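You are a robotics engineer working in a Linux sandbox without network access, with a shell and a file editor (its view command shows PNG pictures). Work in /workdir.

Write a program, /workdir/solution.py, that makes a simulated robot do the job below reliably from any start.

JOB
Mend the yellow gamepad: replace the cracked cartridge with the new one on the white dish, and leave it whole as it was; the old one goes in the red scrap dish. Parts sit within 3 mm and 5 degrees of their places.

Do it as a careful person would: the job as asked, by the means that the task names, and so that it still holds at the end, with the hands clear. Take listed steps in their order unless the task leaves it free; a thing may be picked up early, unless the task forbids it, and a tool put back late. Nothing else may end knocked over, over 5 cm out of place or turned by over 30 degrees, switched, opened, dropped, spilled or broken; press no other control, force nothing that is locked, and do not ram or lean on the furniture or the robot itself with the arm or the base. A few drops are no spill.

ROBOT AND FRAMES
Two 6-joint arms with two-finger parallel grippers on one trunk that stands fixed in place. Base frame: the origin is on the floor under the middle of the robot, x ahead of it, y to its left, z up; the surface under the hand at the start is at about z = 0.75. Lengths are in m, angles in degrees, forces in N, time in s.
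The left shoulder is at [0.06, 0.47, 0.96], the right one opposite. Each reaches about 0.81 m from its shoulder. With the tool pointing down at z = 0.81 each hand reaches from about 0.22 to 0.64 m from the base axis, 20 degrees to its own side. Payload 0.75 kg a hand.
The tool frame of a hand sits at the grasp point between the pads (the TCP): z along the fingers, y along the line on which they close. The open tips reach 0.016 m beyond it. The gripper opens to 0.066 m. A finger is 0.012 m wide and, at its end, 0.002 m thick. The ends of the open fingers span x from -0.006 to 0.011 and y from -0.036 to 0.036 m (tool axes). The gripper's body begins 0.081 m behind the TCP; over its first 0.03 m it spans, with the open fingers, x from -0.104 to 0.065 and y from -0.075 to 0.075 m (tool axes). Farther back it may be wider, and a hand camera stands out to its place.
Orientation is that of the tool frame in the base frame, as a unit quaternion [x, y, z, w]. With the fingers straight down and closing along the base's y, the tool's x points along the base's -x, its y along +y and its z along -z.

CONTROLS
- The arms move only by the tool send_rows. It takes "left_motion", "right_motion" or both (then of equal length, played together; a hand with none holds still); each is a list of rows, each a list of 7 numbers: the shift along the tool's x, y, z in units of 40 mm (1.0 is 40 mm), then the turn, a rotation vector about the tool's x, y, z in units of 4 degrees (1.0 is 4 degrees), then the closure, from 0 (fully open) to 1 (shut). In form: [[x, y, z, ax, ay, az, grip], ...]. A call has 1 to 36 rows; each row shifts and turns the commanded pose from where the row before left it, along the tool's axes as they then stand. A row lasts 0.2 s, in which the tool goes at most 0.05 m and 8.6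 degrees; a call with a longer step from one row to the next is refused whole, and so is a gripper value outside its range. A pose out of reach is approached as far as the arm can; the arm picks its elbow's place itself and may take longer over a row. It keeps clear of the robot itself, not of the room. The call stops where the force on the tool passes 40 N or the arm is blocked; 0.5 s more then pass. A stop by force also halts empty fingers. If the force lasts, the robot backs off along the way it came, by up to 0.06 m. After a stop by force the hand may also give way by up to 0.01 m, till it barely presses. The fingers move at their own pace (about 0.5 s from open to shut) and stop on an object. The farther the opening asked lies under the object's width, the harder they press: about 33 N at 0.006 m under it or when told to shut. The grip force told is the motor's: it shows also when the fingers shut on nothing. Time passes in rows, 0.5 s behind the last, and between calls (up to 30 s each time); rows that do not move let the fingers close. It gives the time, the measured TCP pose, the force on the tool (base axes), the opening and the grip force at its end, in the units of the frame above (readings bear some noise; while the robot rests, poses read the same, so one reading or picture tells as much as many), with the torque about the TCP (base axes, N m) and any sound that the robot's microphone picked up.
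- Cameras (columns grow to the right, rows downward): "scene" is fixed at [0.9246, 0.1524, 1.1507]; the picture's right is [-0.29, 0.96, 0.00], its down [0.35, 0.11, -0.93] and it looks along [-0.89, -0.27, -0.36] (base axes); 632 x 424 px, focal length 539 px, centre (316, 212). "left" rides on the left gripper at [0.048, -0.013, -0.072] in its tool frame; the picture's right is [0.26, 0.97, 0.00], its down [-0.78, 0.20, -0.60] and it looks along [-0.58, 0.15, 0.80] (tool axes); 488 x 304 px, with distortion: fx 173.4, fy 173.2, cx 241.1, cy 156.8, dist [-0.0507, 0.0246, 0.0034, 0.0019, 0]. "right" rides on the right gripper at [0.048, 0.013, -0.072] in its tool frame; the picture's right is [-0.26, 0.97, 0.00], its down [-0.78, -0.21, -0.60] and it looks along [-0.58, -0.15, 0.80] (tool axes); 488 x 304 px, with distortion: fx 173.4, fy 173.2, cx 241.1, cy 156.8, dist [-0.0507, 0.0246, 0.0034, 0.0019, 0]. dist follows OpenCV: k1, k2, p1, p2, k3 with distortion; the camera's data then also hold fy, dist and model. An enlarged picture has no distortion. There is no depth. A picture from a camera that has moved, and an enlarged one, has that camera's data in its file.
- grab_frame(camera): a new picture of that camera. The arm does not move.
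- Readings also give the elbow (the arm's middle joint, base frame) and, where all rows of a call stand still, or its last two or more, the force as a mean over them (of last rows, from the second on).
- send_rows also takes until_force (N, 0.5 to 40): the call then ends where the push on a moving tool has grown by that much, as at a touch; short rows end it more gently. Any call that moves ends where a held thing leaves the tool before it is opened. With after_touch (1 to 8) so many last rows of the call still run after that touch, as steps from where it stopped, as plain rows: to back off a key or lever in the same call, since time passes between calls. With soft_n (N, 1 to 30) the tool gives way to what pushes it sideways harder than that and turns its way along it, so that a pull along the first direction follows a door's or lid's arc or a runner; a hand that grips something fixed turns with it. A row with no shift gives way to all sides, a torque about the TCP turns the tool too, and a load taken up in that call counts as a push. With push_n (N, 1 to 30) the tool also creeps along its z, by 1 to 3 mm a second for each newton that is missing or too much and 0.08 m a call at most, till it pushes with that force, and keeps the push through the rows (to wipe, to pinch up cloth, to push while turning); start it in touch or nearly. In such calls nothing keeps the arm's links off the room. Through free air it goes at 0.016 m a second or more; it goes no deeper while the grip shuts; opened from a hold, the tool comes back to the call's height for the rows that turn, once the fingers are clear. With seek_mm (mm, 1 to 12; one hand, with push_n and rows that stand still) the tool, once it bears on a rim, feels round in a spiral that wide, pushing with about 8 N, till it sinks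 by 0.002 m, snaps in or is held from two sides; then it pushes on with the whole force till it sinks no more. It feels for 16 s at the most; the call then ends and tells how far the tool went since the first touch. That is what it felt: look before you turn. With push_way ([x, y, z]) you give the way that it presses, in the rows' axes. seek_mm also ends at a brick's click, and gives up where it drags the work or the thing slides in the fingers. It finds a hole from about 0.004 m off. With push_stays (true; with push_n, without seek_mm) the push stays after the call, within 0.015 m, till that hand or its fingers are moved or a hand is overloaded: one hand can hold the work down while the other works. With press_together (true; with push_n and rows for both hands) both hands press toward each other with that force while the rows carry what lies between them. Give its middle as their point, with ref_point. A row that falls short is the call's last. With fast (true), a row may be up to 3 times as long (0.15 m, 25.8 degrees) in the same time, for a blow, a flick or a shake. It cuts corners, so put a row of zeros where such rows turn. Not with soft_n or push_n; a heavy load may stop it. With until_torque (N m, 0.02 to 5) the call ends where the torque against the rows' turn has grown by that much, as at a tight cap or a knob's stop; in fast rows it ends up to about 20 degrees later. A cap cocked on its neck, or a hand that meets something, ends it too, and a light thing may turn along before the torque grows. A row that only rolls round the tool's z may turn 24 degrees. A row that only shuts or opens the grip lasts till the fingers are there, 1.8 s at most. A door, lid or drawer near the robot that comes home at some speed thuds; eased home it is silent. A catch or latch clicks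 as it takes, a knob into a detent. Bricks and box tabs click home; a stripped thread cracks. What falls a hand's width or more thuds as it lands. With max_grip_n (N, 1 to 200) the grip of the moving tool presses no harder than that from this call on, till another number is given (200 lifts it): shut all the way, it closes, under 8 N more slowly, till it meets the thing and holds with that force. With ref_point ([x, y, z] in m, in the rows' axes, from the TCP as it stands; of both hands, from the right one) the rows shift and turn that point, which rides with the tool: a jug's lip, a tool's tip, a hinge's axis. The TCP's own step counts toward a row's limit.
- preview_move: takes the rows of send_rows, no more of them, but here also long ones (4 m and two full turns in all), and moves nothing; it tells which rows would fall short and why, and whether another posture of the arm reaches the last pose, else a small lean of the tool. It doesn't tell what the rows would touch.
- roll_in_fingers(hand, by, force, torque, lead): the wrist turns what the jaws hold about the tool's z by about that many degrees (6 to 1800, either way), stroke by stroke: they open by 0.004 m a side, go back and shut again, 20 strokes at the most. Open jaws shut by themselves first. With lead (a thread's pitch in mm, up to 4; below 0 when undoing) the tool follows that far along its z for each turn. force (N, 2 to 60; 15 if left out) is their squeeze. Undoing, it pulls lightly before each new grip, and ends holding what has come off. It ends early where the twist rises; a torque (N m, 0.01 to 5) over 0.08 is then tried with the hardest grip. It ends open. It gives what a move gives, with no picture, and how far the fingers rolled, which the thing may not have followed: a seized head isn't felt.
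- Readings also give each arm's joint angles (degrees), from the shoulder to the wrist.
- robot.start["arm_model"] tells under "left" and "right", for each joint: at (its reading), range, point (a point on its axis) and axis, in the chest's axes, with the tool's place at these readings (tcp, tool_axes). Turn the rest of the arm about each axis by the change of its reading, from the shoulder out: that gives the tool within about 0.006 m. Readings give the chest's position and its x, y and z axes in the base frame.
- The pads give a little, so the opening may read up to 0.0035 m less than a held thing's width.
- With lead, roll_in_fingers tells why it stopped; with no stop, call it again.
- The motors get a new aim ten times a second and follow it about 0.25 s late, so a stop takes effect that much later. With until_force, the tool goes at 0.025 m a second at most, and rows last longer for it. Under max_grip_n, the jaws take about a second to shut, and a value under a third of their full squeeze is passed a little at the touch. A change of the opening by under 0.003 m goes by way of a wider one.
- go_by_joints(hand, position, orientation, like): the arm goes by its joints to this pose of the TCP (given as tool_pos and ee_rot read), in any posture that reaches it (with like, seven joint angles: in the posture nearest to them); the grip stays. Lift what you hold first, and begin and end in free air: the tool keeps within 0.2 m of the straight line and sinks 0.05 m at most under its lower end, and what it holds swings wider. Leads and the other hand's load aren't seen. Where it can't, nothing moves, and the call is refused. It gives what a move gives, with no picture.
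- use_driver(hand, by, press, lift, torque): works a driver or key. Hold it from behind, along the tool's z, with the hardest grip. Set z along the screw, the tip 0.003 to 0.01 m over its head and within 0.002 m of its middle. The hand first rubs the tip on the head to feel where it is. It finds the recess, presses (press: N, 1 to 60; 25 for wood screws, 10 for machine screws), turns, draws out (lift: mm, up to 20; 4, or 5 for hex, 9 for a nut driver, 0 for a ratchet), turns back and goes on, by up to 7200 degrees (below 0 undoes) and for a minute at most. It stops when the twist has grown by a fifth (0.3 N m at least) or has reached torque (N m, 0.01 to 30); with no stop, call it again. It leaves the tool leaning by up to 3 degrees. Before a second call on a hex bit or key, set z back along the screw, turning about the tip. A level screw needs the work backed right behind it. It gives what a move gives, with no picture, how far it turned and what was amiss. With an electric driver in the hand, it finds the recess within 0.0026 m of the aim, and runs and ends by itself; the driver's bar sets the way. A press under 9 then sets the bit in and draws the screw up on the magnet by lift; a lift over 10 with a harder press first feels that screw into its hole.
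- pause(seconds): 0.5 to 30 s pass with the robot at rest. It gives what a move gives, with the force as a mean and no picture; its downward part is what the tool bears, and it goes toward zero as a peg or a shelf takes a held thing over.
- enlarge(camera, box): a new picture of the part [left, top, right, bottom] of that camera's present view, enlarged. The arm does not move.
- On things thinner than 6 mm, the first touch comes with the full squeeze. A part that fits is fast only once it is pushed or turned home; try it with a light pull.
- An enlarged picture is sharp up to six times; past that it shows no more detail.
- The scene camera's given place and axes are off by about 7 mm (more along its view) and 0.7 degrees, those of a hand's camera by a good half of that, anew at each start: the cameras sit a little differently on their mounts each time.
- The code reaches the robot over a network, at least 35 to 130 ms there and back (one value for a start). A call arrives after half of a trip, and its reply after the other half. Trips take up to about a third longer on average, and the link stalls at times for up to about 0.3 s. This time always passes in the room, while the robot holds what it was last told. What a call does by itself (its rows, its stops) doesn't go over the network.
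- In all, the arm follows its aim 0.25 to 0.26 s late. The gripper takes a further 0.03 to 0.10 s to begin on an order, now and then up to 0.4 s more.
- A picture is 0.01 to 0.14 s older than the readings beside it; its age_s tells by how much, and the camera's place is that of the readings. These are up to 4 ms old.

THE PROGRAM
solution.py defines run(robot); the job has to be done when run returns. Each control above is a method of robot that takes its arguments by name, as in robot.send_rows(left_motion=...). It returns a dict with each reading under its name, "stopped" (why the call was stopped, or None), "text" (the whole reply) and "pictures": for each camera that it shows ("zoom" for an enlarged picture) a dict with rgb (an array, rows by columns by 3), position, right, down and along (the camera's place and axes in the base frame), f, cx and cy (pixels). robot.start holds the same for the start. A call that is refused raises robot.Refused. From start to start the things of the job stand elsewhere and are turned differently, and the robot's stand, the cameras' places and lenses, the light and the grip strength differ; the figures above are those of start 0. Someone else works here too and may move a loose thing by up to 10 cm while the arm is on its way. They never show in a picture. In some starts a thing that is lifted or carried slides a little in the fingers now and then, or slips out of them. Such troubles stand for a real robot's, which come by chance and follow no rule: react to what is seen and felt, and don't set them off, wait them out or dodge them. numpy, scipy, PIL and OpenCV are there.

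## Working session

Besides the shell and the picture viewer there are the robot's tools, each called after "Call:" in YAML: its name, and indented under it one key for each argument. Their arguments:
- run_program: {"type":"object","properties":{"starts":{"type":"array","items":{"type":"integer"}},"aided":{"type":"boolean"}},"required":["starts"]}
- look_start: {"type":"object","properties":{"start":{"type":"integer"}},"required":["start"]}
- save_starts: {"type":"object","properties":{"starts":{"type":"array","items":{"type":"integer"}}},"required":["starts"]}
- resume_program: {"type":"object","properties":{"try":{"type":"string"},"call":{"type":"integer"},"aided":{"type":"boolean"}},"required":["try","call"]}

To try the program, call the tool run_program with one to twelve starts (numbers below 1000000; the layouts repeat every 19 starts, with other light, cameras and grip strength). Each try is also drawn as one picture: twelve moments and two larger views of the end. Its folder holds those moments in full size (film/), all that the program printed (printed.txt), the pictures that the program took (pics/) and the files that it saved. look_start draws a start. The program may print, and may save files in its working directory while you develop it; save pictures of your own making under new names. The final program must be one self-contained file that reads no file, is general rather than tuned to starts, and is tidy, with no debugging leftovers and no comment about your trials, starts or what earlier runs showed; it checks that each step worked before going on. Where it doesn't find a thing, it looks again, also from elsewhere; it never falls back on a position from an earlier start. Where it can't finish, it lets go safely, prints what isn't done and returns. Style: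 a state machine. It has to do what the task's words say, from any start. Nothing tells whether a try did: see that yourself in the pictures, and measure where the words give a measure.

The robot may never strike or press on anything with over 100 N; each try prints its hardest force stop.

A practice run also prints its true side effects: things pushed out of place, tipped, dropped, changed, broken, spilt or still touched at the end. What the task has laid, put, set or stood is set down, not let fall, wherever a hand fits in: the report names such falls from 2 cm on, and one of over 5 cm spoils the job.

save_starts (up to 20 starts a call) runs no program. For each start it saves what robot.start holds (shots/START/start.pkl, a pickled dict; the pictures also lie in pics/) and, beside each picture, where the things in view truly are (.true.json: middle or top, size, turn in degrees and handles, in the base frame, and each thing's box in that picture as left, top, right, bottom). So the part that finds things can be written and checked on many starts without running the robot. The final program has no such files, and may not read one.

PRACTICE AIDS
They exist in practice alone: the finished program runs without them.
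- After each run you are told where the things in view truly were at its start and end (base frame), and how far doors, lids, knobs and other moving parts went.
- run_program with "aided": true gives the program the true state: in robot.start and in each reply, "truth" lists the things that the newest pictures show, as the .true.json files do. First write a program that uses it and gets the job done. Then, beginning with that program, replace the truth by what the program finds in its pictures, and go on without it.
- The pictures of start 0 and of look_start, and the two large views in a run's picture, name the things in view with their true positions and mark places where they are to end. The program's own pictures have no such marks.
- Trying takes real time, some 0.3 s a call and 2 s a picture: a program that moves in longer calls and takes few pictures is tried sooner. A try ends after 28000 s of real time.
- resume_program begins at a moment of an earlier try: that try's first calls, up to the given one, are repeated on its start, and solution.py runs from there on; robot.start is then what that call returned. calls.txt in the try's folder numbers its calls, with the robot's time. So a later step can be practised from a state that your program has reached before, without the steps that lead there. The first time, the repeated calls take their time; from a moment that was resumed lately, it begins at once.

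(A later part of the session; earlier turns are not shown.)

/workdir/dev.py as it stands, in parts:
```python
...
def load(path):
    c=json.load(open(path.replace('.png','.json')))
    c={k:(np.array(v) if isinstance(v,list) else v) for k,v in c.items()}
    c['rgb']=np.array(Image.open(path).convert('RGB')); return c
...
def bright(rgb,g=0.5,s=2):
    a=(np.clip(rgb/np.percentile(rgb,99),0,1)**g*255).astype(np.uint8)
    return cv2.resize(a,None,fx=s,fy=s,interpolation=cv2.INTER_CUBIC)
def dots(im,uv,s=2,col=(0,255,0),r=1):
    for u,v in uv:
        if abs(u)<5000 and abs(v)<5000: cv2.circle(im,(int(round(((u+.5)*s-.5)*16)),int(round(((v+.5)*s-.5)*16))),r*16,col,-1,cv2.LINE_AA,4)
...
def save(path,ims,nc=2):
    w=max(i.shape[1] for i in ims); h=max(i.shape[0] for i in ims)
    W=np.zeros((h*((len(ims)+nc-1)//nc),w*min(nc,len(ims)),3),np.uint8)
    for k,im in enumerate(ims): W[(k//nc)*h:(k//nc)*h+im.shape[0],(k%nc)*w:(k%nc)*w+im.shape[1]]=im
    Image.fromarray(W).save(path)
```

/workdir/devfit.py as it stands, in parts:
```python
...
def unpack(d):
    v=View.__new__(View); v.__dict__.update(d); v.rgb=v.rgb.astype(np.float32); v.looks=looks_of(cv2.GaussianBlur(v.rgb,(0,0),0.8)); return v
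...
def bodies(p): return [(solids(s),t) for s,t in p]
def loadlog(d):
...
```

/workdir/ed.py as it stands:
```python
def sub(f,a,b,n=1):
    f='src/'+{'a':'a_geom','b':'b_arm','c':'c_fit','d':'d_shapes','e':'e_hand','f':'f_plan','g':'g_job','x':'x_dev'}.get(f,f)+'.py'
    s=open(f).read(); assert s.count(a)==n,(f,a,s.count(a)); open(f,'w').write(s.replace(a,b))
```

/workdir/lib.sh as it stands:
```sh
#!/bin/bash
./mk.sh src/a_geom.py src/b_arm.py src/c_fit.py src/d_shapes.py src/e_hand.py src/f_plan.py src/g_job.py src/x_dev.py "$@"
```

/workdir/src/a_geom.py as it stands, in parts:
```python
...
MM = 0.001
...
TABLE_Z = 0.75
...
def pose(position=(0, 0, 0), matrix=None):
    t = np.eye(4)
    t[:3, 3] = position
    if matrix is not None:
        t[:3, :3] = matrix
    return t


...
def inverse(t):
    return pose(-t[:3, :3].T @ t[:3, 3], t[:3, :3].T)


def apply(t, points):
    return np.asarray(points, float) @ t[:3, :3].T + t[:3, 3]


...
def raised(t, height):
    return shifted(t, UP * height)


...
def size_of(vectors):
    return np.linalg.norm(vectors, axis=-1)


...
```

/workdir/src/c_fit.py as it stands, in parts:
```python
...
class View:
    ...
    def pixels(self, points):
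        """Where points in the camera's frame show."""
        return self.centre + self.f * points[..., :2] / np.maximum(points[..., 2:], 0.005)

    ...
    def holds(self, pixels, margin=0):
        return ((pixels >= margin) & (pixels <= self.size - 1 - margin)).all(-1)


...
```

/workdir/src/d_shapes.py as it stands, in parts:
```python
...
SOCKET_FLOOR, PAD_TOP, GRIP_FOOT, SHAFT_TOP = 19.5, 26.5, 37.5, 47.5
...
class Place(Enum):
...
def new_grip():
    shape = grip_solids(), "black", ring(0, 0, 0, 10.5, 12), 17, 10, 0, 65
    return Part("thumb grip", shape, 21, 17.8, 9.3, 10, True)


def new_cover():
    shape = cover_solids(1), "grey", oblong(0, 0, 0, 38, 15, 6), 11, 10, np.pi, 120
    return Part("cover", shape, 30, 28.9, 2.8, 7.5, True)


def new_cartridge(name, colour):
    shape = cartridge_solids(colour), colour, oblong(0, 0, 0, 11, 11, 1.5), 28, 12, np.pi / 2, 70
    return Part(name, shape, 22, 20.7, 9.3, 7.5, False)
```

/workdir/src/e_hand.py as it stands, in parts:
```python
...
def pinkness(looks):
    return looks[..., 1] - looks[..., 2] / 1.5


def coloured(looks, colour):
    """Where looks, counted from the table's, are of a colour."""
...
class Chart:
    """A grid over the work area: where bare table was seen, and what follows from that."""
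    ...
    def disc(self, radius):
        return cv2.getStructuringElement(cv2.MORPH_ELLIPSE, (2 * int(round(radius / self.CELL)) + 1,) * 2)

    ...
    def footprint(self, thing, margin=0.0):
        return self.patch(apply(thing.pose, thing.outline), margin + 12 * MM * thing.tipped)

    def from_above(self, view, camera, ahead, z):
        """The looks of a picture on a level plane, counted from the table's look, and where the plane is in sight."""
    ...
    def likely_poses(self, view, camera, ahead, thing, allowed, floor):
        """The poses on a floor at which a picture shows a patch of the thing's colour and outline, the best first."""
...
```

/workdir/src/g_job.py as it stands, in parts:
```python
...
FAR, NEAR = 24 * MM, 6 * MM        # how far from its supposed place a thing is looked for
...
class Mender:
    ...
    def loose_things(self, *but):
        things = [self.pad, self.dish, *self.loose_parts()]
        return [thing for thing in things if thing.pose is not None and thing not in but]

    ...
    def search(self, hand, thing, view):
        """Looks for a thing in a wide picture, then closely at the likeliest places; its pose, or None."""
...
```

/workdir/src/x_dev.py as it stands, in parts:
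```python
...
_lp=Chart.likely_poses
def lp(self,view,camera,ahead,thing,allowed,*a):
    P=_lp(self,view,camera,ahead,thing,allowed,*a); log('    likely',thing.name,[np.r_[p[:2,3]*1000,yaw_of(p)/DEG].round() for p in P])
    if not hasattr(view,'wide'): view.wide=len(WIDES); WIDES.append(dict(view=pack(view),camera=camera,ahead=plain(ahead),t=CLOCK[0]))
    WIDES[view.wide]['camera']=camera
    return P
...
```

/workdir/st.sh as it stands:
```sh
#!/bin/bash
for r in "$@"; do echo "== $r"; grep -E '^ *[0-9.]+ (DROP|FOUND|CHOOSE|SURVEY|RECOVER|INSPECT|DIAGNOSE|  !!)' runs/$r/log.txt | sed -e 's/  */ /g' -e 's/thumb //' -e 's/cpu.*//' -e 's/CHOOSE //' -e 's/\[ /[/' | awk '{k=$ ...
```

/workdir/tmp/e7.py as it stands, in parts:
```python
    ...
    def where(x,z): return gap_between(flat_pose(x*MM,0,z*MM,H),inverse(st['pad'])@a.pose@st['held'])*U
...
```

```bash
cd /workdir && ls runs | tail -8; cat vw.py; grep -n "likely" runs/047_start209/log.txt | tail -40 | cut -c1-200
```

```text
046_start203
046_start205
046_start206
046_start207
047_start205
047_start206
047_start208
047_start209
from devfit import *
import sys
ims=[]
for d in sys.argv[1:]:
    L=loadlog(d)
    for w in L['wides']:
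        im=bright(w['view']['rgb'],0.7,1); cv2.putText(im,'%s %.0f'%(d,w['t']),(2,14),0,0.5,(0,255,0),1); ims.append(im)
    for c in L['charts']:
        ims.append(np.ascontiguousarray(np.dstack([c['bare']*160,(c['tops']-0.75)*2900,(c['votes']>0)*120+(c['votes']<0)*255]).clip(0,255).astype(np.uint8)[::-1,::-1]))
save('tmp/a.png',ims,3)
4132: 784.0     likely thumb grip [array([368., -95.,   0.]), array([372., -42.,   0.]), array([ 400., -123.,    0.])]
4209: 803.7     likely gamepad [array([378., -78., -98.])]
4211: 803.7     likely scrap dish [array([412., 110.,  23.])]
4213: 803.7     likely thumb grip [array([ 330., -100.,    0.]), array([398.,  85.,   0.]), array([385., 130.,   0.])]
4214: 803.7     likely thumb grip [array([368., -93.,   0.]), array([388., -27.,   0.]), array([378., -62.,   0.])]
4285: 803.7     likely new cartridge [array([467.,  -5.,   0.]), array([595.,  27.,   0.])]
4286: 803.7     likely new cartridge []
4330: 803.7     likely gamepad [array([332., -93., -98.])]
4332: 803.7     likely thumb grip [array([382., 132.,   0.]), array([ 408., -118.,    0.]), array([ 592., -160.,    0.])]
4333: 803.7     likely thumb grip [array([ 370., -100.,    0.]), array([375., -42.,   0.]), array([382., -73.,   0.])]
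4406: 831.8     likely gamepad [array([ 352.,  -80., -105.])]
4408: 831.8     likely thumb grip [array([392.,  88.,   0.]), array([ 608., -140.,    0.]), array([380., 120.,   0.])]
4409: 831.8     likely thumb grip [array([372., -85.,   0.]), array([388., -35.,   0.])]
4470: 831.8     likely gamepad [array([ 385.,  -80., -105.])]
4472: 831.8     likely thumb grip [array([268., -32.,   0.]), array([368., -90.,   0.]), array([382., 130.,   0.])]
4473: 831.8     likely thumb grip [array([370., -93.,   0.]), array([388., -42.,   0.]), array([ 402., -115.,    0.])]
4546: 855.1     likely gamepad [array([ 348.,  -70., -105.])]
4548: 855.1     likely thumb grip [array([435.,  98.,   0.]), array([398.,  85.,   0.]), array([ 598., -240.,    0.])]
4549: 855.1     likely thumb grip [array([382., -35.,   0.]), array([368., -93.,   0.]), array([370., -62.,   0.])]
4620: 855.1     likely gamepad [array([ 358.,  -83., -105.])]
4622: 855.1     likely thumb grip [array([382., 127.,   0.]), array([428., 140.,   0.]), array([372., -93.,   0.])]
4623: 855.1     likely thumb grip [array([365., -93.,   0.]), array([375., -47.,   0.]), array([398., -27.,   0.])]
4696: 880.6     likely gamepad []
4697: 880.6     likely thumb grip [array([430., 135.,   0.]), array([428., 315.,   0.]), array([210.,  45.,   0.])]
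4698: 880.6     likely thumb grip []
4739: 880.6     likely gamepad [array([ 358.,  -78., -113.])]
4743: 880.6     likely thumb grip [array([ 402., -125.,    0.]), array([ 288., -262.,    0.]), array([ 665., -255.,    0.])]
4744: 880.6     likely thumb grip []
4787: 898.1     likely gamepad [array([ 372.,  -60., -105.])]
4789: 898.1     likely thumb grip [array([330., -98.,   0.]), array([220., 108.,   0.]), array([ 375., -118.,    0.])]
4790: 898.1     likely thumb grip [array([362., -93.,   0.]), array([372., -32.,   0.]), array([375., -62.,   0.])]
4861: 898.1     likely gamepad [array([ 368.,  -85., -105.])]
4863: 898.1     likely thumb grip [array([ 655., -293.,    0.]), array([ 588., -318.,    0.]), array([ 598., -190.,    0.])]
4864: 898.1     likely thumb grip [array([372., -45.,   0.]), array([360., -93.,   0.])]
4927: 921.3     likely gamepad []
4928: 921.3     likely thumb grip [array([398., 135.,   0.]), array([410.,  93.,   0.]), array([375.,  20.,   0.])]
4929: 921.3     likely thumb grip []
4970: 921.3     likely gamepad [array([372., -70., -98.])]
4972: 921.3     likely thumb grip [array([370., -88.,   0.]), array([378., -30.,   0.]), array([ 272., -172.,    0.])]
4973: 921.3     likely thumb grip [array([368., -98.,   0.]), array([385., -42.,   0.]), array([ 400., -123.,    0.])]
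```

```bash
cd /workdir && cat devfit.py; cat > tmp/lp.py <<'E'
import sys; sys.path.insert(0,'.')
from devfit import *
L=loadlog('047_start209')
print(len(L['wides']),[round(w['t']) for w in L['wides']])
ims=[]
for w in L['wides'][-14:-2]:
    im=bright(w['view']['rgb'],0.7,1); cv2.putText(im,'%.0f'%(w['t']),(2,14),0,0.5,(0,255,0),1); ims.append(im)
save('tmp/a.png',ims,3)
E
python tmp/lp.py
```

```text
from dev import *
for _f in ('a_geom','b_arm','c_fit','d_shapes','e_hand','f_plan','g_job'): exec(open('/workdir/src/%s.py'%_f).read())
def draw(fit,k=0,s=2,g=0.6):
    edges,camera,marks,found=fit.sets[k]
    im=bright(edges.view.rgb,g,s)
    o=sum(len(x[0].points) for x in fit.sets[:k]); good=fit.good[o:o+len(marks)]
    px=edges.view.pixels(apply(inverse(camera)@fit.pose,edges.points))
    dots(im,px[good],s,(0,255,0)); dots(im,px[~good],s,(255,0,0)); dots(im,marks[found&~good],s,(0,80,255))
    cv2.putText(im,'%.2f %d'%(fit.share,fit.count),(4,16),0,0.5,(255,255,255),1)
    return im
def unpack(d):
    v=View.__new__(View); v.__dict__.update(d); v.rgb=v.rgb.astype(np.float32); v.looks=looks_of(cv2.GaussianBlur(v.rgb,(0,0),0.8)); return v
def solids(p): 
    out=[]
    for d in p:
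        K=Pillow if d['kind']=='Pillow' else Solid; s=K.__new__(K); s.__dict__.update(d); out.append(s)
    return out
def bodies(p): return [(solids(s),t) for s,t in p]
def loadlog(d):
    L=pickle.load(open(glob.glob('/workdir/runs/%s*/log.pkl'%d)[0],'rb')); seen=[]
    for v in [w['view'] for w in L['wides']]+[s[0] for f in L['fits'] for s in f['shots'] if isinstance(s[0],dict)]:
        if v['rgb'].ndim<3: v['rgb']=cv2.imdecode(v['rgb'],1)
    for f in L['fits']:
        sh=[]
        for v,c,s,b,a in f['shots']:
            if isinstance(v,dict): seen.append(v)
            else: v=seen[v]
            sh.append((v,c,s,b,a))
        f['shots']=sh
    return L
def shots_of(f): return [(unpack(v),c,solids(s),bodies(b),bodies(a)) for v,c,s,b,a in f['shots']]
def refit(f): return fitted(shots_of(f),f['guess'],f['spread'],f['reach'],f['pivot'])
82 [16, 16, 33, 33, 85, 102, 102, 117, 117, 147, 167, 167, 192, 192, 213, 213, 232, 232, 246, 246, 267, 267, 286, 286, 313, 313, 335, 335, 356, 356, 371, 371, 393, 393, 412, 412, 438, 438, 460, 460, 480, 480, 496, 496, 518, 518, 538, 538, 563, 563, 586, 586, 609, 609, 627, 627, 650, 650, 670, 670, 698, 698, 721, 721, 743, 743, 760, 760, 784, 784, 804, 804, 832, 832, 855, 855, 881, 881, 898, 898, 921, 921]
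```

View /workdir/tmp/a.png

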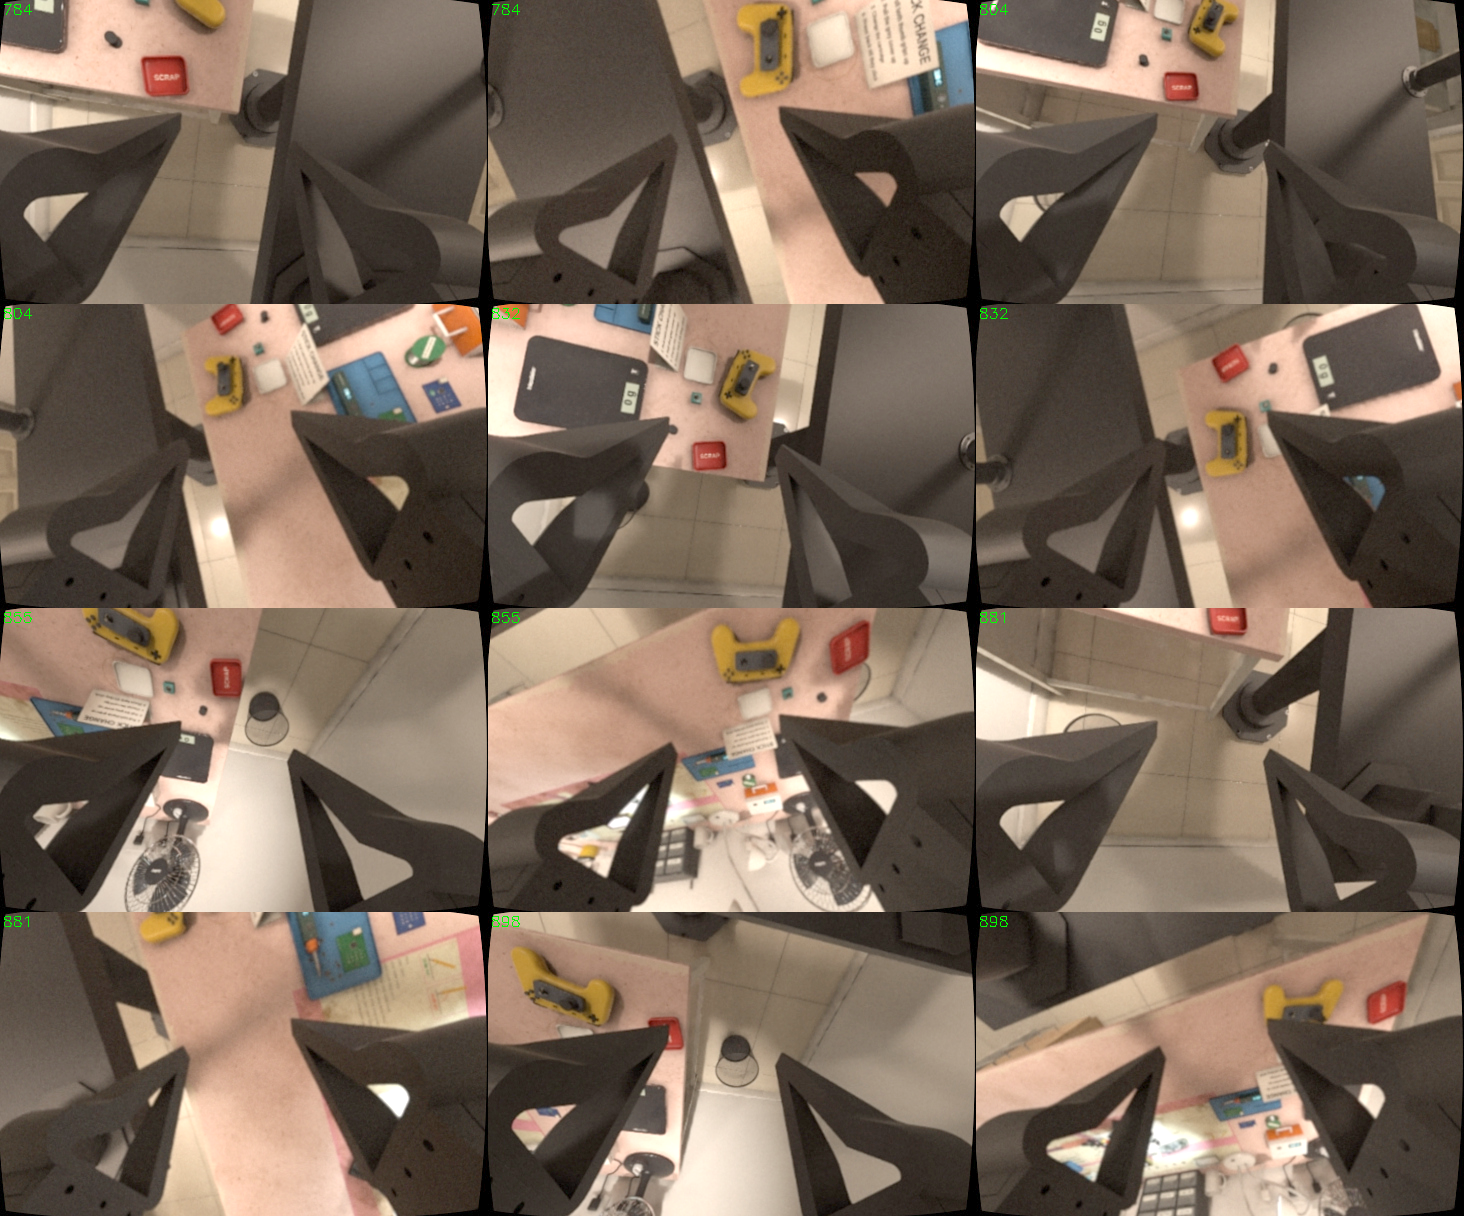

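```bash
cd /workdir && cat > tmp/lp.py <<'E'
import sys; sys.path.insert(0,'.')
from devfit import *
L=loadlog('047_start209')
ims=[]
ch=Chart(); g=new_grip()
for w in L['wides'][-14:-2]:
    v=unpack(w['view'])
    looks,seen=ch.from_above(v,w['camera'],bodies(w['ahead']),TABLE_Z+0.01)
    al=(ch.places[...,0]<0.7)&(size_of(ch.places-(0.45,0.0))<0.25)
    P=ch.likely_poses(v,w['camera'],bodies(w['ahead']),g,al,TABLE_Z)
    near=(size_of(ch.places-(0.475,0.066))<0.03)&seen
    print(round(w['t']),[(p[:2,3]*1000).round() for p in P], np.sort(looks[near][:,0])[[0,10,25,40]].round(2) if near.sum()>50 else None)
    im=np.dstack([np.clip(200+looks[...,0]*150,0,255)]*3); im[coloured(looks,'black'),2]=255; im[~seen]=(60,90,60)
    ims.append(np.ascontiguousarray(im[60:270,130:390].astype(np.uint8)[::-1,::-1]))
save('tmp/a.png',ims,4)
E
python tmp/lp.py; N=60 ./st.sh 047_start209
```

```text
784 [array([395., 137.]), array([368.,  20.]), array([405.,  93.])] [-0.22  0.03  0.05  0.06]
784 [array([ 598., -185.]), array([372., -88.]), array([ 272., -168.])] None
804 [array([ 330., -100.]), array([385., 127.]), array([398.,  85.])] [-1.41 -1.03 -0.74 -0.31]
804 [array([382., 132.]), array([ 592., -160.]), array([365., -83.])] [-1.11 -0.87 -0.52 -0.22]
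832 [array([392.,  88.]), array([ 608., -140.]), array([380.,   7.])] None
832 [array([ 270., -105.]), array([478., -35.]), array([368., -90.])] [-0.86 -0.73 -0.38 -0.05]
855 [array([435.,  98.]), array([395.,  85.]), array([362.,  12.])] [-0.87 -0.76 -0.5  -0.17]
855 [array([382., 127.]), array([428., 140.]), array([375., -93.])] [-0.87 -0.74 -0.46 -0.15]
881 [array([430., 127.]), array([210.,  45.]), array([245.,  55.])] None
881 [array([ 402., -125.]), array([ 602., -198.]), array([ 283., -185.])] None
898 [array([330., -98.]), array([395.,  85.]), array([592.,  98.])] None
898 [array([ 598., -190.]), array([ 390., -125.]), array([385., 132.])] [-1.38 -1.37 -1.36 -1.35]
== 047_start209
 0.0 SURVEY 
 40.0 grip TABLE left turn 0 lean 35 to [310. 70. 750.] -104 helper 
 89.5 DROP grip at 0.76 in pad frame [-132.9 -60.5 42.6]
 89.5 !! Trouble dropped
 89.5 RECOVER grip left
 92.3 SURVEY grip left
 101.5 FOUND grip ASTRAY [-113.8 -60.7 4.4] tilt 92
 101.5 FOUND new cartridge TABLE [-77.6 84.2 -3.5] tilt 0
 122.1 grip TABLE left turn 179 lean -82 to [490. 70. 754.8] -105 
 157.4 SURVEY grip left
 166.7 FOUND new cartridge TABLE [-77.2 84.9 -4. ] tilt 0
 267.1 !! Trouble the grip is nowhere to be seen
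 267.1 RECOVER grip left
 267.1 SURVEY grip left
 286.2 FOUND new cartridge TABLE [-77. 84.2 -5. ] tilt 1
 393.3 !! Trouble the grip is nowhere to be seen
 393.3 RECOVER grip left
 393.3 SURVEY grip left
 411.9 FOUND new cartridge TABLE [-81.2 82. -0.1] tilt 0
 517.7 !! Trouble the grip is nowhere to be seen
 517.7 RECOVER grip left
 517.7 SURVEY grip left
 537.6 FOUND new cartridge TABLE [-77.5 84. -3.5] tilt 1
 649.9 !! Trouble the grip is nowhere to be seen
 649.9 RECOVER grip left
 649.9 SURVEY grip left
 670.0 FOUND new cartridge TABLE [-77.3 84. -4.1] tilt 1
 784.0 !! Trouble the grip is nowhere to be seen
 784.0 RECOVER grip left
 784.0 SURVEY grip left
 803.7 FOUND new cartridge TABLE [-77.5 84.2 -4.1] tilt 1
 921.3 !! Trouble the grip is nowhere to be seen
 921.3 RECOVER grip left
```

View /workdir/tmp/a.png

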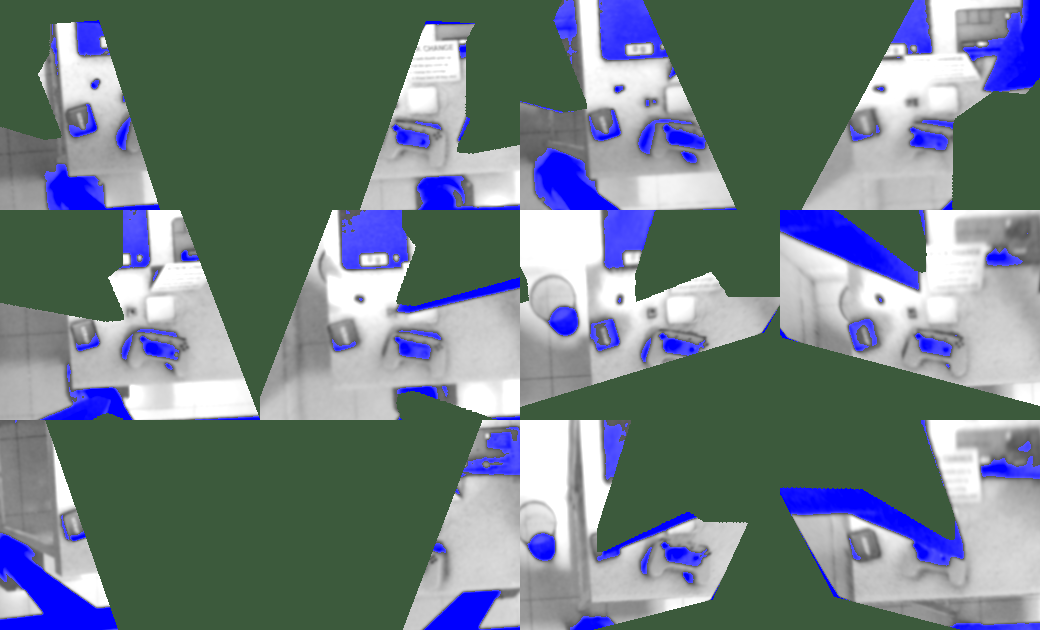

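```bash
cd /workdir && ls -d runs/*/log.pkl | wc -l; ls -d runs/*/log.pkl | tail -50 | tr '\n' ' '; grep -E "CHOOSE|LAY|found" runs/044_start136/log.txt | cut -c1-220 | head -20
```

```text
52
runs/032_start3/log.pkl runs/034_start15/log.pkl runs/034_start4/log.pkl runs/035_start0/log.pkl runs/035_start1/log.pkl runs/035_start8/log.pkl runs/036_start102/log.pkl runs/036_start104/log.pkl runs/036_start105/log.pkl runs/036_start107/log.pkl runs/036_start113/log.pkl runs/037_start116/log.pkl runs/037_start119/log.pkl runs/037_start123/log.pkl runs/037_start125/log.pkl runs/037_start127/log.pkl runs/037_start128/log.pkl runs/037_start130/log.pkl runs/037_start131/log.pkl runs/038_start136/log.pkl runs/038_start137/log.pkl runs/038_start139/log.pkl runs/038_start148/log.pkl runs/038_start152/log.pkl runs/038_start153/log.pkl runs/038_start159/log.pkl runs/038_start160/log.pkl runs/040_start136/log.pkl runs/040_start137/log.pkl runs/040_start148/log.pkl runs/041_start136/log.pkl runs/042_start136/log.pkl runs/043_start136/log.pkl runs/044_start136/log.pkl runs/044_start201/log.pkl runs/044_start202/log.pkl runs/044_start203/log.pkl runs/044_start204/log.pkl runs/044_start205/log.pkl runs/045_start201/log.pkl runs/045_start203/log.pkl runs/045_start204/log.pkl runs/046_start203/log.pkl runs/046_start205/log.pkl runs/046_start206/log.pkl runs/046_start207/log.pkl runs/047_start205/log.pkl runs/047_start206/log.pkl runs/047_start208/log.pkl runs/047_start209/log.pkl   34.0   found [('gamepad', array([ 333., -184.,  -92.])), ('scrap dish', array([323., -24.,  99.])), ('new cartridge', array([441., -23.,  13.]))] [np.float64(0.23), np.float64(0.15)]
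  40.4 CHOOSE thumb grip TABLE right turn 180 lean 20 to [430. -90. 750.] -91 helper cpu 0.3
  82.6 CHOOSE thumb grip TABLE right turn -179 lean 20 to [430. -90. 750.] -91  cpu 0.3
  82.6 LAY thumb grip right
  99.3 CHOOSE thumb grip TABLE right turn 180 lean 28 to [ 330. -330.  750.] -91 helper cpu 0.2
 143.3 CHOOSE thumb grip TABLE right turn -179 lean 28 to [ 330. -330.  750.] -91  cpu 0.3
 143.3 LAY thumb grip right
 159.4 CHOOSE cover TABLE right turn 180 lean 20 to [ 410. -310.  750.] -91 helper cpu 0.2
 203.7 CHOOSE cover TABLE right turn -179 lean 20 to [ 410. -310.  750.] -91  cpu 0.2
 203.7 LAY cover right
 228.1 CHOOSE cracked cartridge DISH right turn 180 lean 10 to [323.1 -23.8 754. ] -96  cpu 0.1
 249.6 CHOOSE cracked cartridge DISH right turn 179 lean 10 to [323.1 -23.8 754. ] -96  cpu 0.0
 249.6 LAY cracked cartridge right
 265.6 CHOOSE new cartridge PAD right turn 0 lean 20 to [ 332.  -206.4  769.5] -1  cpu 0.0
 287.4 CHOOSE new cartridge PAD right turn 0 lean 20 to [ 332.  -206.4  769.5] -1  cpu 0.0
 306.4 CHOOSE cover PAD right turn 180 lean 35 to [ 332.7 -184.4  776.5] -91  cpu 0.0
 326.4 CHOOSE cover PAD right turn 179 lean 37 to [ 332.7 -184.4  776.5] -91  cpu 0.0
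 350.3 CHOOSE thumb grip PAD right turn 59 lean 20 to [ 332.  -206.4  787.5] -91  cpu 0.1
 376.8 CHOOSE thumb grip PAD right turn 60 lean 21 to [ 332.  -206.4  787.5] -91  cpu 0.0
 393.8 CHOOSE thumb grip PAD right turn 0 lean 20 to [ 333.5 -162.5  787.5] -91  cpu 0.1
```

```bash
cd /workdir && cat > tmp/lp2.py <<'E'
import sys; sys.path.insert(0,'.')
from devfit import *
import re, os, pickle
# collect cases: (view, camera, ahead, kind, xy)
cases=[]
def num(s): return np.array([float(x) for x in re.findall(r'-?\d+\.?\d*',s)])
for d in sorted(glob.glob('runs/04[0-7]*/log.pkl')):
    name=d.split('/')[1]; L=loadlog(name); txt=open(d.replace('.pkl','.txt')).read().split('\n')
    parked=[]; last=None; stop=1e9; newc=None
    for l in txt:
        if 'DROP' in l or '!!' in l: stop=min(stop,float(l.split()[0]))
        m=re.match(r' *([\d.]+) CHOOSE (thumb grip|cover) TABLE .* to \[(.*?)\]',l)
        if m: last=(m.group(2),num(m.group(3))[:2]/1000)
        if 'CHOOSE' in l and not m and last and laid: parked.append((float(l.split()[0]),*laid)); laid=None
        if re.match(r' *[\d.]+ LAY (thumb grip|cover)',l): laid=last; parked.append((float(l.split()[0])+22,*last)); laid=None
        if 'SURVEY' in l: laid=None
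        m=re.search(r"found .*'new cartridge', array\(\[(.*?)\]",l)
        if m and newc is None: newc=num(m.group(1))[:2]/1000
    for w in L['wides']:
        if name=='047_start209' and 160<w['t']<400: cases.append((w,'thumb grip',np.array([0.483,0.066]),name))
        if w['t']>stop or w['t']>270: continue
        for t,k,xy in parked:
            if w['t']>t: cases.append((w,k,xy,name))
        if newc is not None and w['t']<60: cases.append((w,'new',newc,name))
pickle.dump(cases,open('tmp/cases.pkl','wb')); print(len(cases),[(k,sum(c[1]==k for c in cases)) for k in ('thumb grip','cover','new')])
E
python tmp/lp2.py
cat > tmp/lp3.py <<'E'
import sys; sys.path.insert(0,'.')
from devfit import *
import pickle, collections
cases=pickle.load(open('tmp/cases.pkl','rb')); ch=Chart()
T={'thumb grip':new_grip(),'cover':new_cover(),'new':new_cartridge('n','teal')}
R=collections.defaultdict(list)
for w,k,xy,name in cases:
    v=unpack(w['view']); ah=bodies(w['ahead'])
    looks,seen=ch.from_above(v,w['camera'],ah,TABLE_Z+0.01)
    if seen[size_of(ch.places-xy)<0.03].mean()<0.9: continue
    al=(ch.places[...,0]<0.7)&(size_of(ch.places-xy)<0.22)
    P=ch.likely_poses(v,w['camera'],ah,T[k],al,TABLE_Z)
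    r=[i for i,p in enumerate(P) if size_of(p[:2,3]-xy)<0.035]
    R[k].append(r[0] if r else -1)
    if not r: print(name,round(w['t']),k,xy,[(p[:2,3]*1000).round() for p in P])
for k in R: print(k,sorted(collections.Counter(R[k]).items()))
E
python tmp/lp3.py | cut -c1-200
```

```text
121 [('thumb grip', 42), ('cover', 0), ('new', 79)]
040_start148 26 new [0.45 0.04] [array([ 530., -133.]), array([ 523., -165.]), array([ 528., -100.])]
044_start205 35 new [0.45 0.04] [array([ 528., -123.]), array([ 530., -160.])]
046_start205 34 new [0.45 0.04] [array([ 530., -120.]), array([ 530., -160.])]
046_start206 18 new [ 0.47 -0.06] [array([508., -27.]), array([ 618., -188.]), array([628.,   5.])]
047_start205 36 new [0.45 0.04] [array([ 528., -125.]), array([ 530., -160.])]
047_start206 18 new [ 0.47 -0.06] [array([508., -27.]), array([ 618., -188.]), array([630.,   0.])]
047_start208 37 new [ 0.45 -0.2 ] [array([ 490., -198.])]
047_start209 167 thumb grip [0.48 0.07] [array([395.,  85.]), array([355.,  12.]), array([392.,   2.])]
047_start209 192 thumb grip [0.48 0.07] [array([480., -35.]), array([382., 130.]), array([365., -90.])]
047_start209 213 thumb grip [0.48 0.07] [array([438., 100.]), array([395.,  88.]), array([425., 140.])]
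047_start209 213 thumb grip [0.48 0.07] [array([430., 140.]), array([382., 127.]), array([440., 105.])]
047_start209 246 thumb grip [0.48 0.07] [array([385., 130.]), array([ 392., -120.]), array([370., -88.])]
047_start209 267 thumb grip [0.48 0.07] [array([395., 135.]), array([410.,  93.]), array([370.,  20.])]
047_start209 286 thumb grip [0.48 0.07] [array([385., 130.]), array([398.,  85.]), array([352.,  10.])]
047_start209 286 thumb grip [0.48 0.07] [array([382., 132.]), array([365., -83.]), array([602., -40.])]
047_start209 313 thumb grip [0.48 0.07] [array([480., -42.]), array([382., 130.]), array([365., -90.])]
047_start209 335 thumb grip [0.48 0.07] [array([438., 100.]), array([395.,  85.]), array([365.,  12.])]
047_start209 335 thumb grip [0.48 0.07] [array([382., 127.]), array([428., 140.]), array([440., 105.])]
047_start209 371 thumb grip [0.48 0.07] [array([385., 132.]), array([ 392., -123.]), array([370., -90.])]
047_start209 393 thumb grip [0.48 0.07] [array([398., 135.]), array([410.,  93.]), array([375.,  20.])]
new [(-1, 7), (0, 54)]
thumb grip [(-1, 13), (0, 3)]
```

```bash
cd /workdir && cp -r src old/src_047 && python - <<'E'
from ed import sub
sub('e','''"black": light < -0.75}[colour]''','''"black": (pink < -0.015) & (light < -0.75) & (yellow < 0.1)}[colour]''')
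sub('e','''        alike = np.float32(np.where(seen, coloured(looks, thing.colour), 0.3))
''','''        looks[..., 0] -= cv2.dilate(np.maximum(looks[..., 0], 0) * seen, self.disc(20 * MM))
        alike = np.float32(np.where(seen, coloured(looks, thing.colour), 0.3))
''')
E
python tmp/lp3.py | cut -c1-200
cat > tmp/lp4.py <<'E'
import sys; sys.path.insert(0,'.')
from devfit import *
import pickle, collections
cases=pickle.load(open('tmp/cases.pkl','rb')); ch=Chart()
for w,k,xy,name in cases:
    if k!='thumb grip': continue
    v=unpack(w['view']); ah=bodies(w['ahead'])
    looks,seen=ch.from_above(v,w['camera'],ah,TABLE_Z+0.01)
    near=size_of(ch.places-xy)<0.03
    if seen[near].mean()<0.9: continue
    x=looks[near]; x=x[np.argsort(x[:,0])[:30]]
    print(name,round(w['t']),np.median(x,0).round(3),np.percentile(pinkness(x),[10,50,90]).round(3))
E
python tmp/lp4.py
```

```text
040_start148 26 new [0.45 0.04] [array([ 530., -133.]), array([ 523., -165.]), array([ 528., -100.])]
044_start205 35 new [0.45 0.04] [array([ 528., -115.]), array([ 530., -160.])]
046_start206 18 new [ 0.47 -0.06] [array([508., -27.]), array([630.,  -5.]), array([ 618., -188.])]
047_start206 18 new [ 0.47 -0.06] [array([508., -27.]), array([630.,  -3.]), array([ 618., -188.])]
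047_start208 37 new [ 0.45 -0.2 ] [array([ 490., -198.])]
047_start209 167 thumb grip [0.48 0.07] [array([548., -62.]), array([ 370., -123.]), array([590., -20.])]
047_start209 192 thumb grip [0.48 0.07] [array([365., -90.]), array([372., -40.]), array([480., -40.])]
047_start209 213 thumb grip [0.48 0.07] [array([442., 240.]), array([382., -52.]), array([422., 200.])]
047_start209 213 thumb grip [0.48 0.07] [array([385., -40.]), array([372., -93.]), array([542.,  -8.])]
047_start209 246 thumb grip [0.48 0.07] [array([370., -88.]), array([382., -32.]), array([ 400., -118.])]
047_start209 267 thumb grip [0.48 0.07] [array([302., 167.]), array([618., 190.]), array([500., 178.])]
047_start209 286 thumb grip [0.48 0.07] [array([592., -20.]), array([ 368., -120.]), array([295., 175.])]
047_start209 286 thumb grip [0.48 0.07] [array([362., -78.]), array([625.,  27.]), array([370., -22.])]
047_start209 313 thumb grip [0.48 0.07] [array([365., -90.]), array([375., -37.]), array([480., -45.])]
047_start209 335 thumb grip [0.48 0.07] [array([382., -55.]), array([ 378., -110.]), array([445., 243.])]
047_start209 335 thumb grip [0.48 0.07] [array([372., -93.]), array([385., -40.]), array([542., -10.])]
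047_start209 371 thumb grip [0.48 0.07] [array([ 395., -123.]), array([370., -90.]), array([382., -32.])]
047_start209 393 thumb grip [0.48 0.07] [array([305., 167.]), array([498., 178.]), array([620., 190.])]
new [(-1, 5), (0, 50), (1, 2), (2, 4)]
thumb grip [(-1, 13), (0, 3)]
044_start201 211 [-1.64 -0.03 -0.01] [-0.04 -0.02  0.  ]
044_start203 156 [-1.4  -0.05 -0.03] [-0.03 -0.03 -0.02]
044_start204 143 [-1.36 -0.05 -0.04] [-0.03 -0.02 -0.01]
047_start209 167 [-0.95 -0.03 -0.02] [-0.02 -0.01  0.  ]
047_start209 192 [-0.7  -0.04 -0.04] [-0.02 -0.02 -0.01]
047_start209 213 [-0.7  -0.04 -0.03] [-0.03 -0.02 -0.01]
047_start209 213 [-0.75 -0.04 -0.03] [-0.03 -0.02 -0.01]
047_start209 246 [-1.35 -0.04 -0.02] [-0.04 -0.03 -0.03]
047_start209 267 [-0.03 -0.02 -0.01] [-0.01 -0.01  0.  ]
047_start209 286 [-1.1  -0.03 -0.02] [-0.02 -0.01  0.01]
047_start209 286 [-0.85 -0.01 -0.01] [-0.02 -0.01 -0.  ]
047_start209 313 [-0.68 -0.05 -0.04] [-0.03 -0.02 -0.01]
047_start209 335 [-0.72 -0.04 -0.04] [-0.02 -0.02 -0.01]
047_start209 335 [-0.72 -0.04 -0.03] [-0.03 -0.02 -0.01]
047_start209 371 [-1.35 -0.05 -0.02] [-0.04 -0.04 -0.03]
047_start209 393 [0.05 0.   0.  ] [-0.01 -0.    0.  ]
```

```bash
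cd /workdir && python - <<'E'
from ed import sub
sub('e','''"black": (pink < -0.015) & (light < -0.75) & (yellow < 0.1)}[colour]''','''"black": (light < -0.75) & (red < 0.05) & (yellow < 0.06)}[colour]''')
sub('e','''        looks[..., 0] -= cv2.dilate(np.maximum(looks[..., 0], 0) * seen, self.disc(20 * MM))
''','''        if thing.astray:
            looks[..., 0] -= cv2.dilate(np.maximum(looks[..., 0], 0) * seen, self.disc(20 * MM))
''')
E
sed -i "s/^R=collections/T['thumb grip'].place=Place.LOST\nR=collections/" tmp/lp3.py
python tmp/lp3.py | cut -c1-200
cat > tmp/lp5.py <<'E'
import sys; sys.path.insert(0,'.')
from devfit import *
import pickle, collections
cases=pickle.load(open('tmp/cases.pkl','rb')); ch=Chart(); ims=[]
for w,k,xy,name in cases:
    if (name,round(w['t'])) in [('040_start148',26),('044_start205',35),('046_start206',18),('047_start208',37)]:
        v=unpack(w['view']); im=bright(v.rgb,0.8,1); dots(im,v.pixels(apply(inverse(w['camera']),np.array([[*xy,0.76]]))),1,(255,0,0)); ims.append(im)
save('tmp/a.png',ims,3)
E
python tmp/lp5.py
```

```text
040_start148 26 new [0.45 0.04] [array([ 530., -133.]), array([ 523., -165.]), array([ 528., -100.])]
044_start205 35 new [0.45 0.04] [array([ 528., -123.]), array([ 530., -160.])]
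046_start205 34 new [0.45 0.04] [array([ 530., -120.]), array([ 530., -160.])]
046_start206 18 new [ 0.47 -0.06] [array([508., -27.]), array([ 618., -188.]), array([628.,   5.])]
047_start205 36 new [0.45 0.04] [array([ 528., -125.]), array([ 530., -160.])]
047_start206 18 new [ 0.47 -0.06] [array([508., -27.]), array([ 618., -188.]), array([630.,   0.])]
047_start208 37 new [ 0.45 -0.2 ] [array([ 490., -198.])]
047_start209 246 thumb grip [0.48 0.07] [array([385., -32.]), array([ 395., -120.]), array([370., -88.])]
047_start209 267 thumb grip [0.48 0.07] [array([515.,  85.]), array([305., 170.]), array([612., 190.])]
047_start209 313 thumb grip [0.48 0.07] [array([365., -90.]), array([372., -42.]), array([480., -35.])]
047_start209 371 thumb grip [0.48 0.07] [array([388., -32.]), array([ 395., -123.]), array([370., -88.])]
047_start209 393 thumb grip [0.48 0.07] [array([518.,  85.]), array([305., 167.]), array([598.,  57.])]
new [(-1, 7), (0, 54)]
thumb grip [(-1, 5), (0, 7), (1, 2), (2, 2)]
```

View /workdir/tmp/a.png

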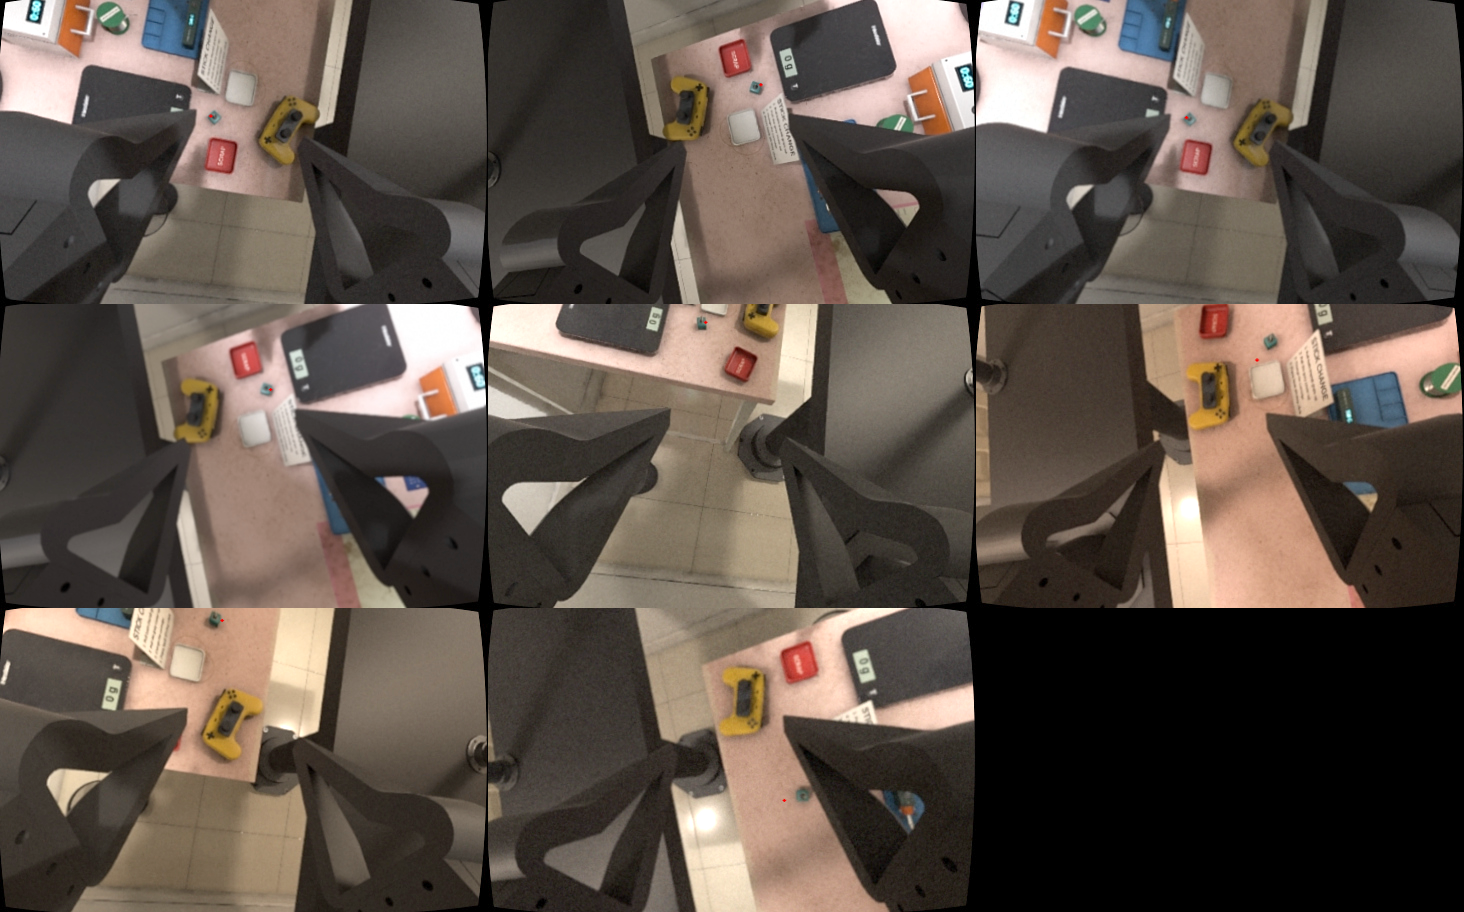

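```bash
cd /workdir && python - <<'E'
from ed import sub
sub('g','''        """The poses that a wide picture suggests for a thing; a lost part may also lie on the gamepad."""
        chart, lost = self.chart, thing.place is Place.LOST
        allowed = chart.places[..., 0] < 0.7
        if thing.pose is not None:
            allowed &= size_of(chart.places - thing.pose[:2, 3]) < 0.2 + 0.04 * self.fumbles
        for known in self.loose_things(thing) if thing in self.parts else []:
            if known.place is not Place.LOST and (known in self.parts or not lost):
                allowed &= chart.footprint(known, 4 * MM if lost else 10 * MM) == 0
        shot = view, hand.camera, hand.bodies(), thing
        poses = chart.likely_poses(*shot, allowed, TABLE_Z)
        if lost:
            poses += chart.likely_poses(*shot, allowed * chart.footprint(self.pad), TABLE_Z + PAD_TOP * MM)
            poses.append(raised(self.pad.pose @ thing.seat, thing.rim / 2))
        return poses
''','''        """The poses at which to look for a thing; a lost part may also lie in the dish or on the gamepad."""
        chart, lost = self.chart, thing.place is Place.LOST
        odds = np.float32(chart.places[..., 0] < 0.7)
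        if thing.pose is not None:
            way = size_of(chart.places - thing.pose[:2, 3]) / (0.2 + 0.04 * self.fumbles)
            odds *= (way < 1) * (1 - 0.4 * way)
        for known in self.loose_things(thing) if thing in self.parts else []:
            if known.place is not Place.LOST and (known in self.parts or not lost):
                odds *= chart.footprint(known, 4 * MM if lost else 10 * MM) == 0
        shot = view, hand.camera, hand.bodies(), thing
        if not lost:
            return chart.likely_poses(*shot, odds, TABLE_Z)
        on_pad = chart.footprint(self.pad)
        poses = chart.likely_poses(*shot, odds * (1 - on_pad), TABLE_Z)
        if hand.sees(thing.pose[:3, 3]) and all(size_of((t - thing.pose)[:2, 3]) > FAR / 2 for t in poses):
            poses.append(thing.pose)
        poses += chart.likely_poses(*shot, odds * on_pad, TABLE_Z + PAD_TOP * MM)
        return poses + [raised(self.pad.pose @ thing.seat, thing.rim / 2)]
''')
sub('e','''    def likely_poses(self, view, camera, ahead, thing, allowed, floor):''','''    def likely_poses(self, view, camera, ahead, thing, odds, floor):''')
sub('e','''np.max(scores, 0) * allowed, np.argmax(scores, 0)
        poses = []
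        while len(poses) < 3 and score.max() > 0.3:''','''np.max(scores, 0), np.argmax(scores, 0)
        score, poses = score * (score > 0.3) * odds, []
        while len(poses) < 3 and score.any():''')
sub('e','''    def close_up(self, point, width):''','''    def sees(self, point):
        return self.lens.holds(self.lens.pixels(apply(inverse(self.camera), point)), 10)

    def close_up(self, point, width):''')
E
grep -n "score" src/e_hand.py; sed -i 's/def lp(self,view,camera,ahead,thing,allowed,\*a):/def lp(self,view,camera,ahead,thing,allowed,*a):/' src/x_dev.py; python tmp/lp3.py | tail -2; ./lib.sh src/y_drop.py
```

```text
188:        scores = []
193:            scores.append(cv2.filter2D(alike, -1, inside / inside.sum() - around / around.sum()))
194:        score, best = np.max(scores, 0), np.argmax(scores, 0)
195:        score, poses = score * (score > 0.3) * odds, []
196:        while len(poses) < 3 and score.any():
197:            cell = np.unravel_index(score.argmax(), self.SHAPE)
199:            score[size_of(self.places - self.places[cell]) < half * self.CELL] = 0
new [(-1, 7), (0, 54)]
thumb grip [(-1, 5), (0, 7), (1, 2), (2, 2)]
1850 solution.py
```

```bash
cd /workdir && python - <<'E'
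from ed import sub
sub('g','''spot - eye)) < 12 * MM for spot in spots)''','''spot - eye)) < 18 * MM for spot in spots)''')
E
./lib.sh src/y_drop.py
```

```text
1850 solution.py
```

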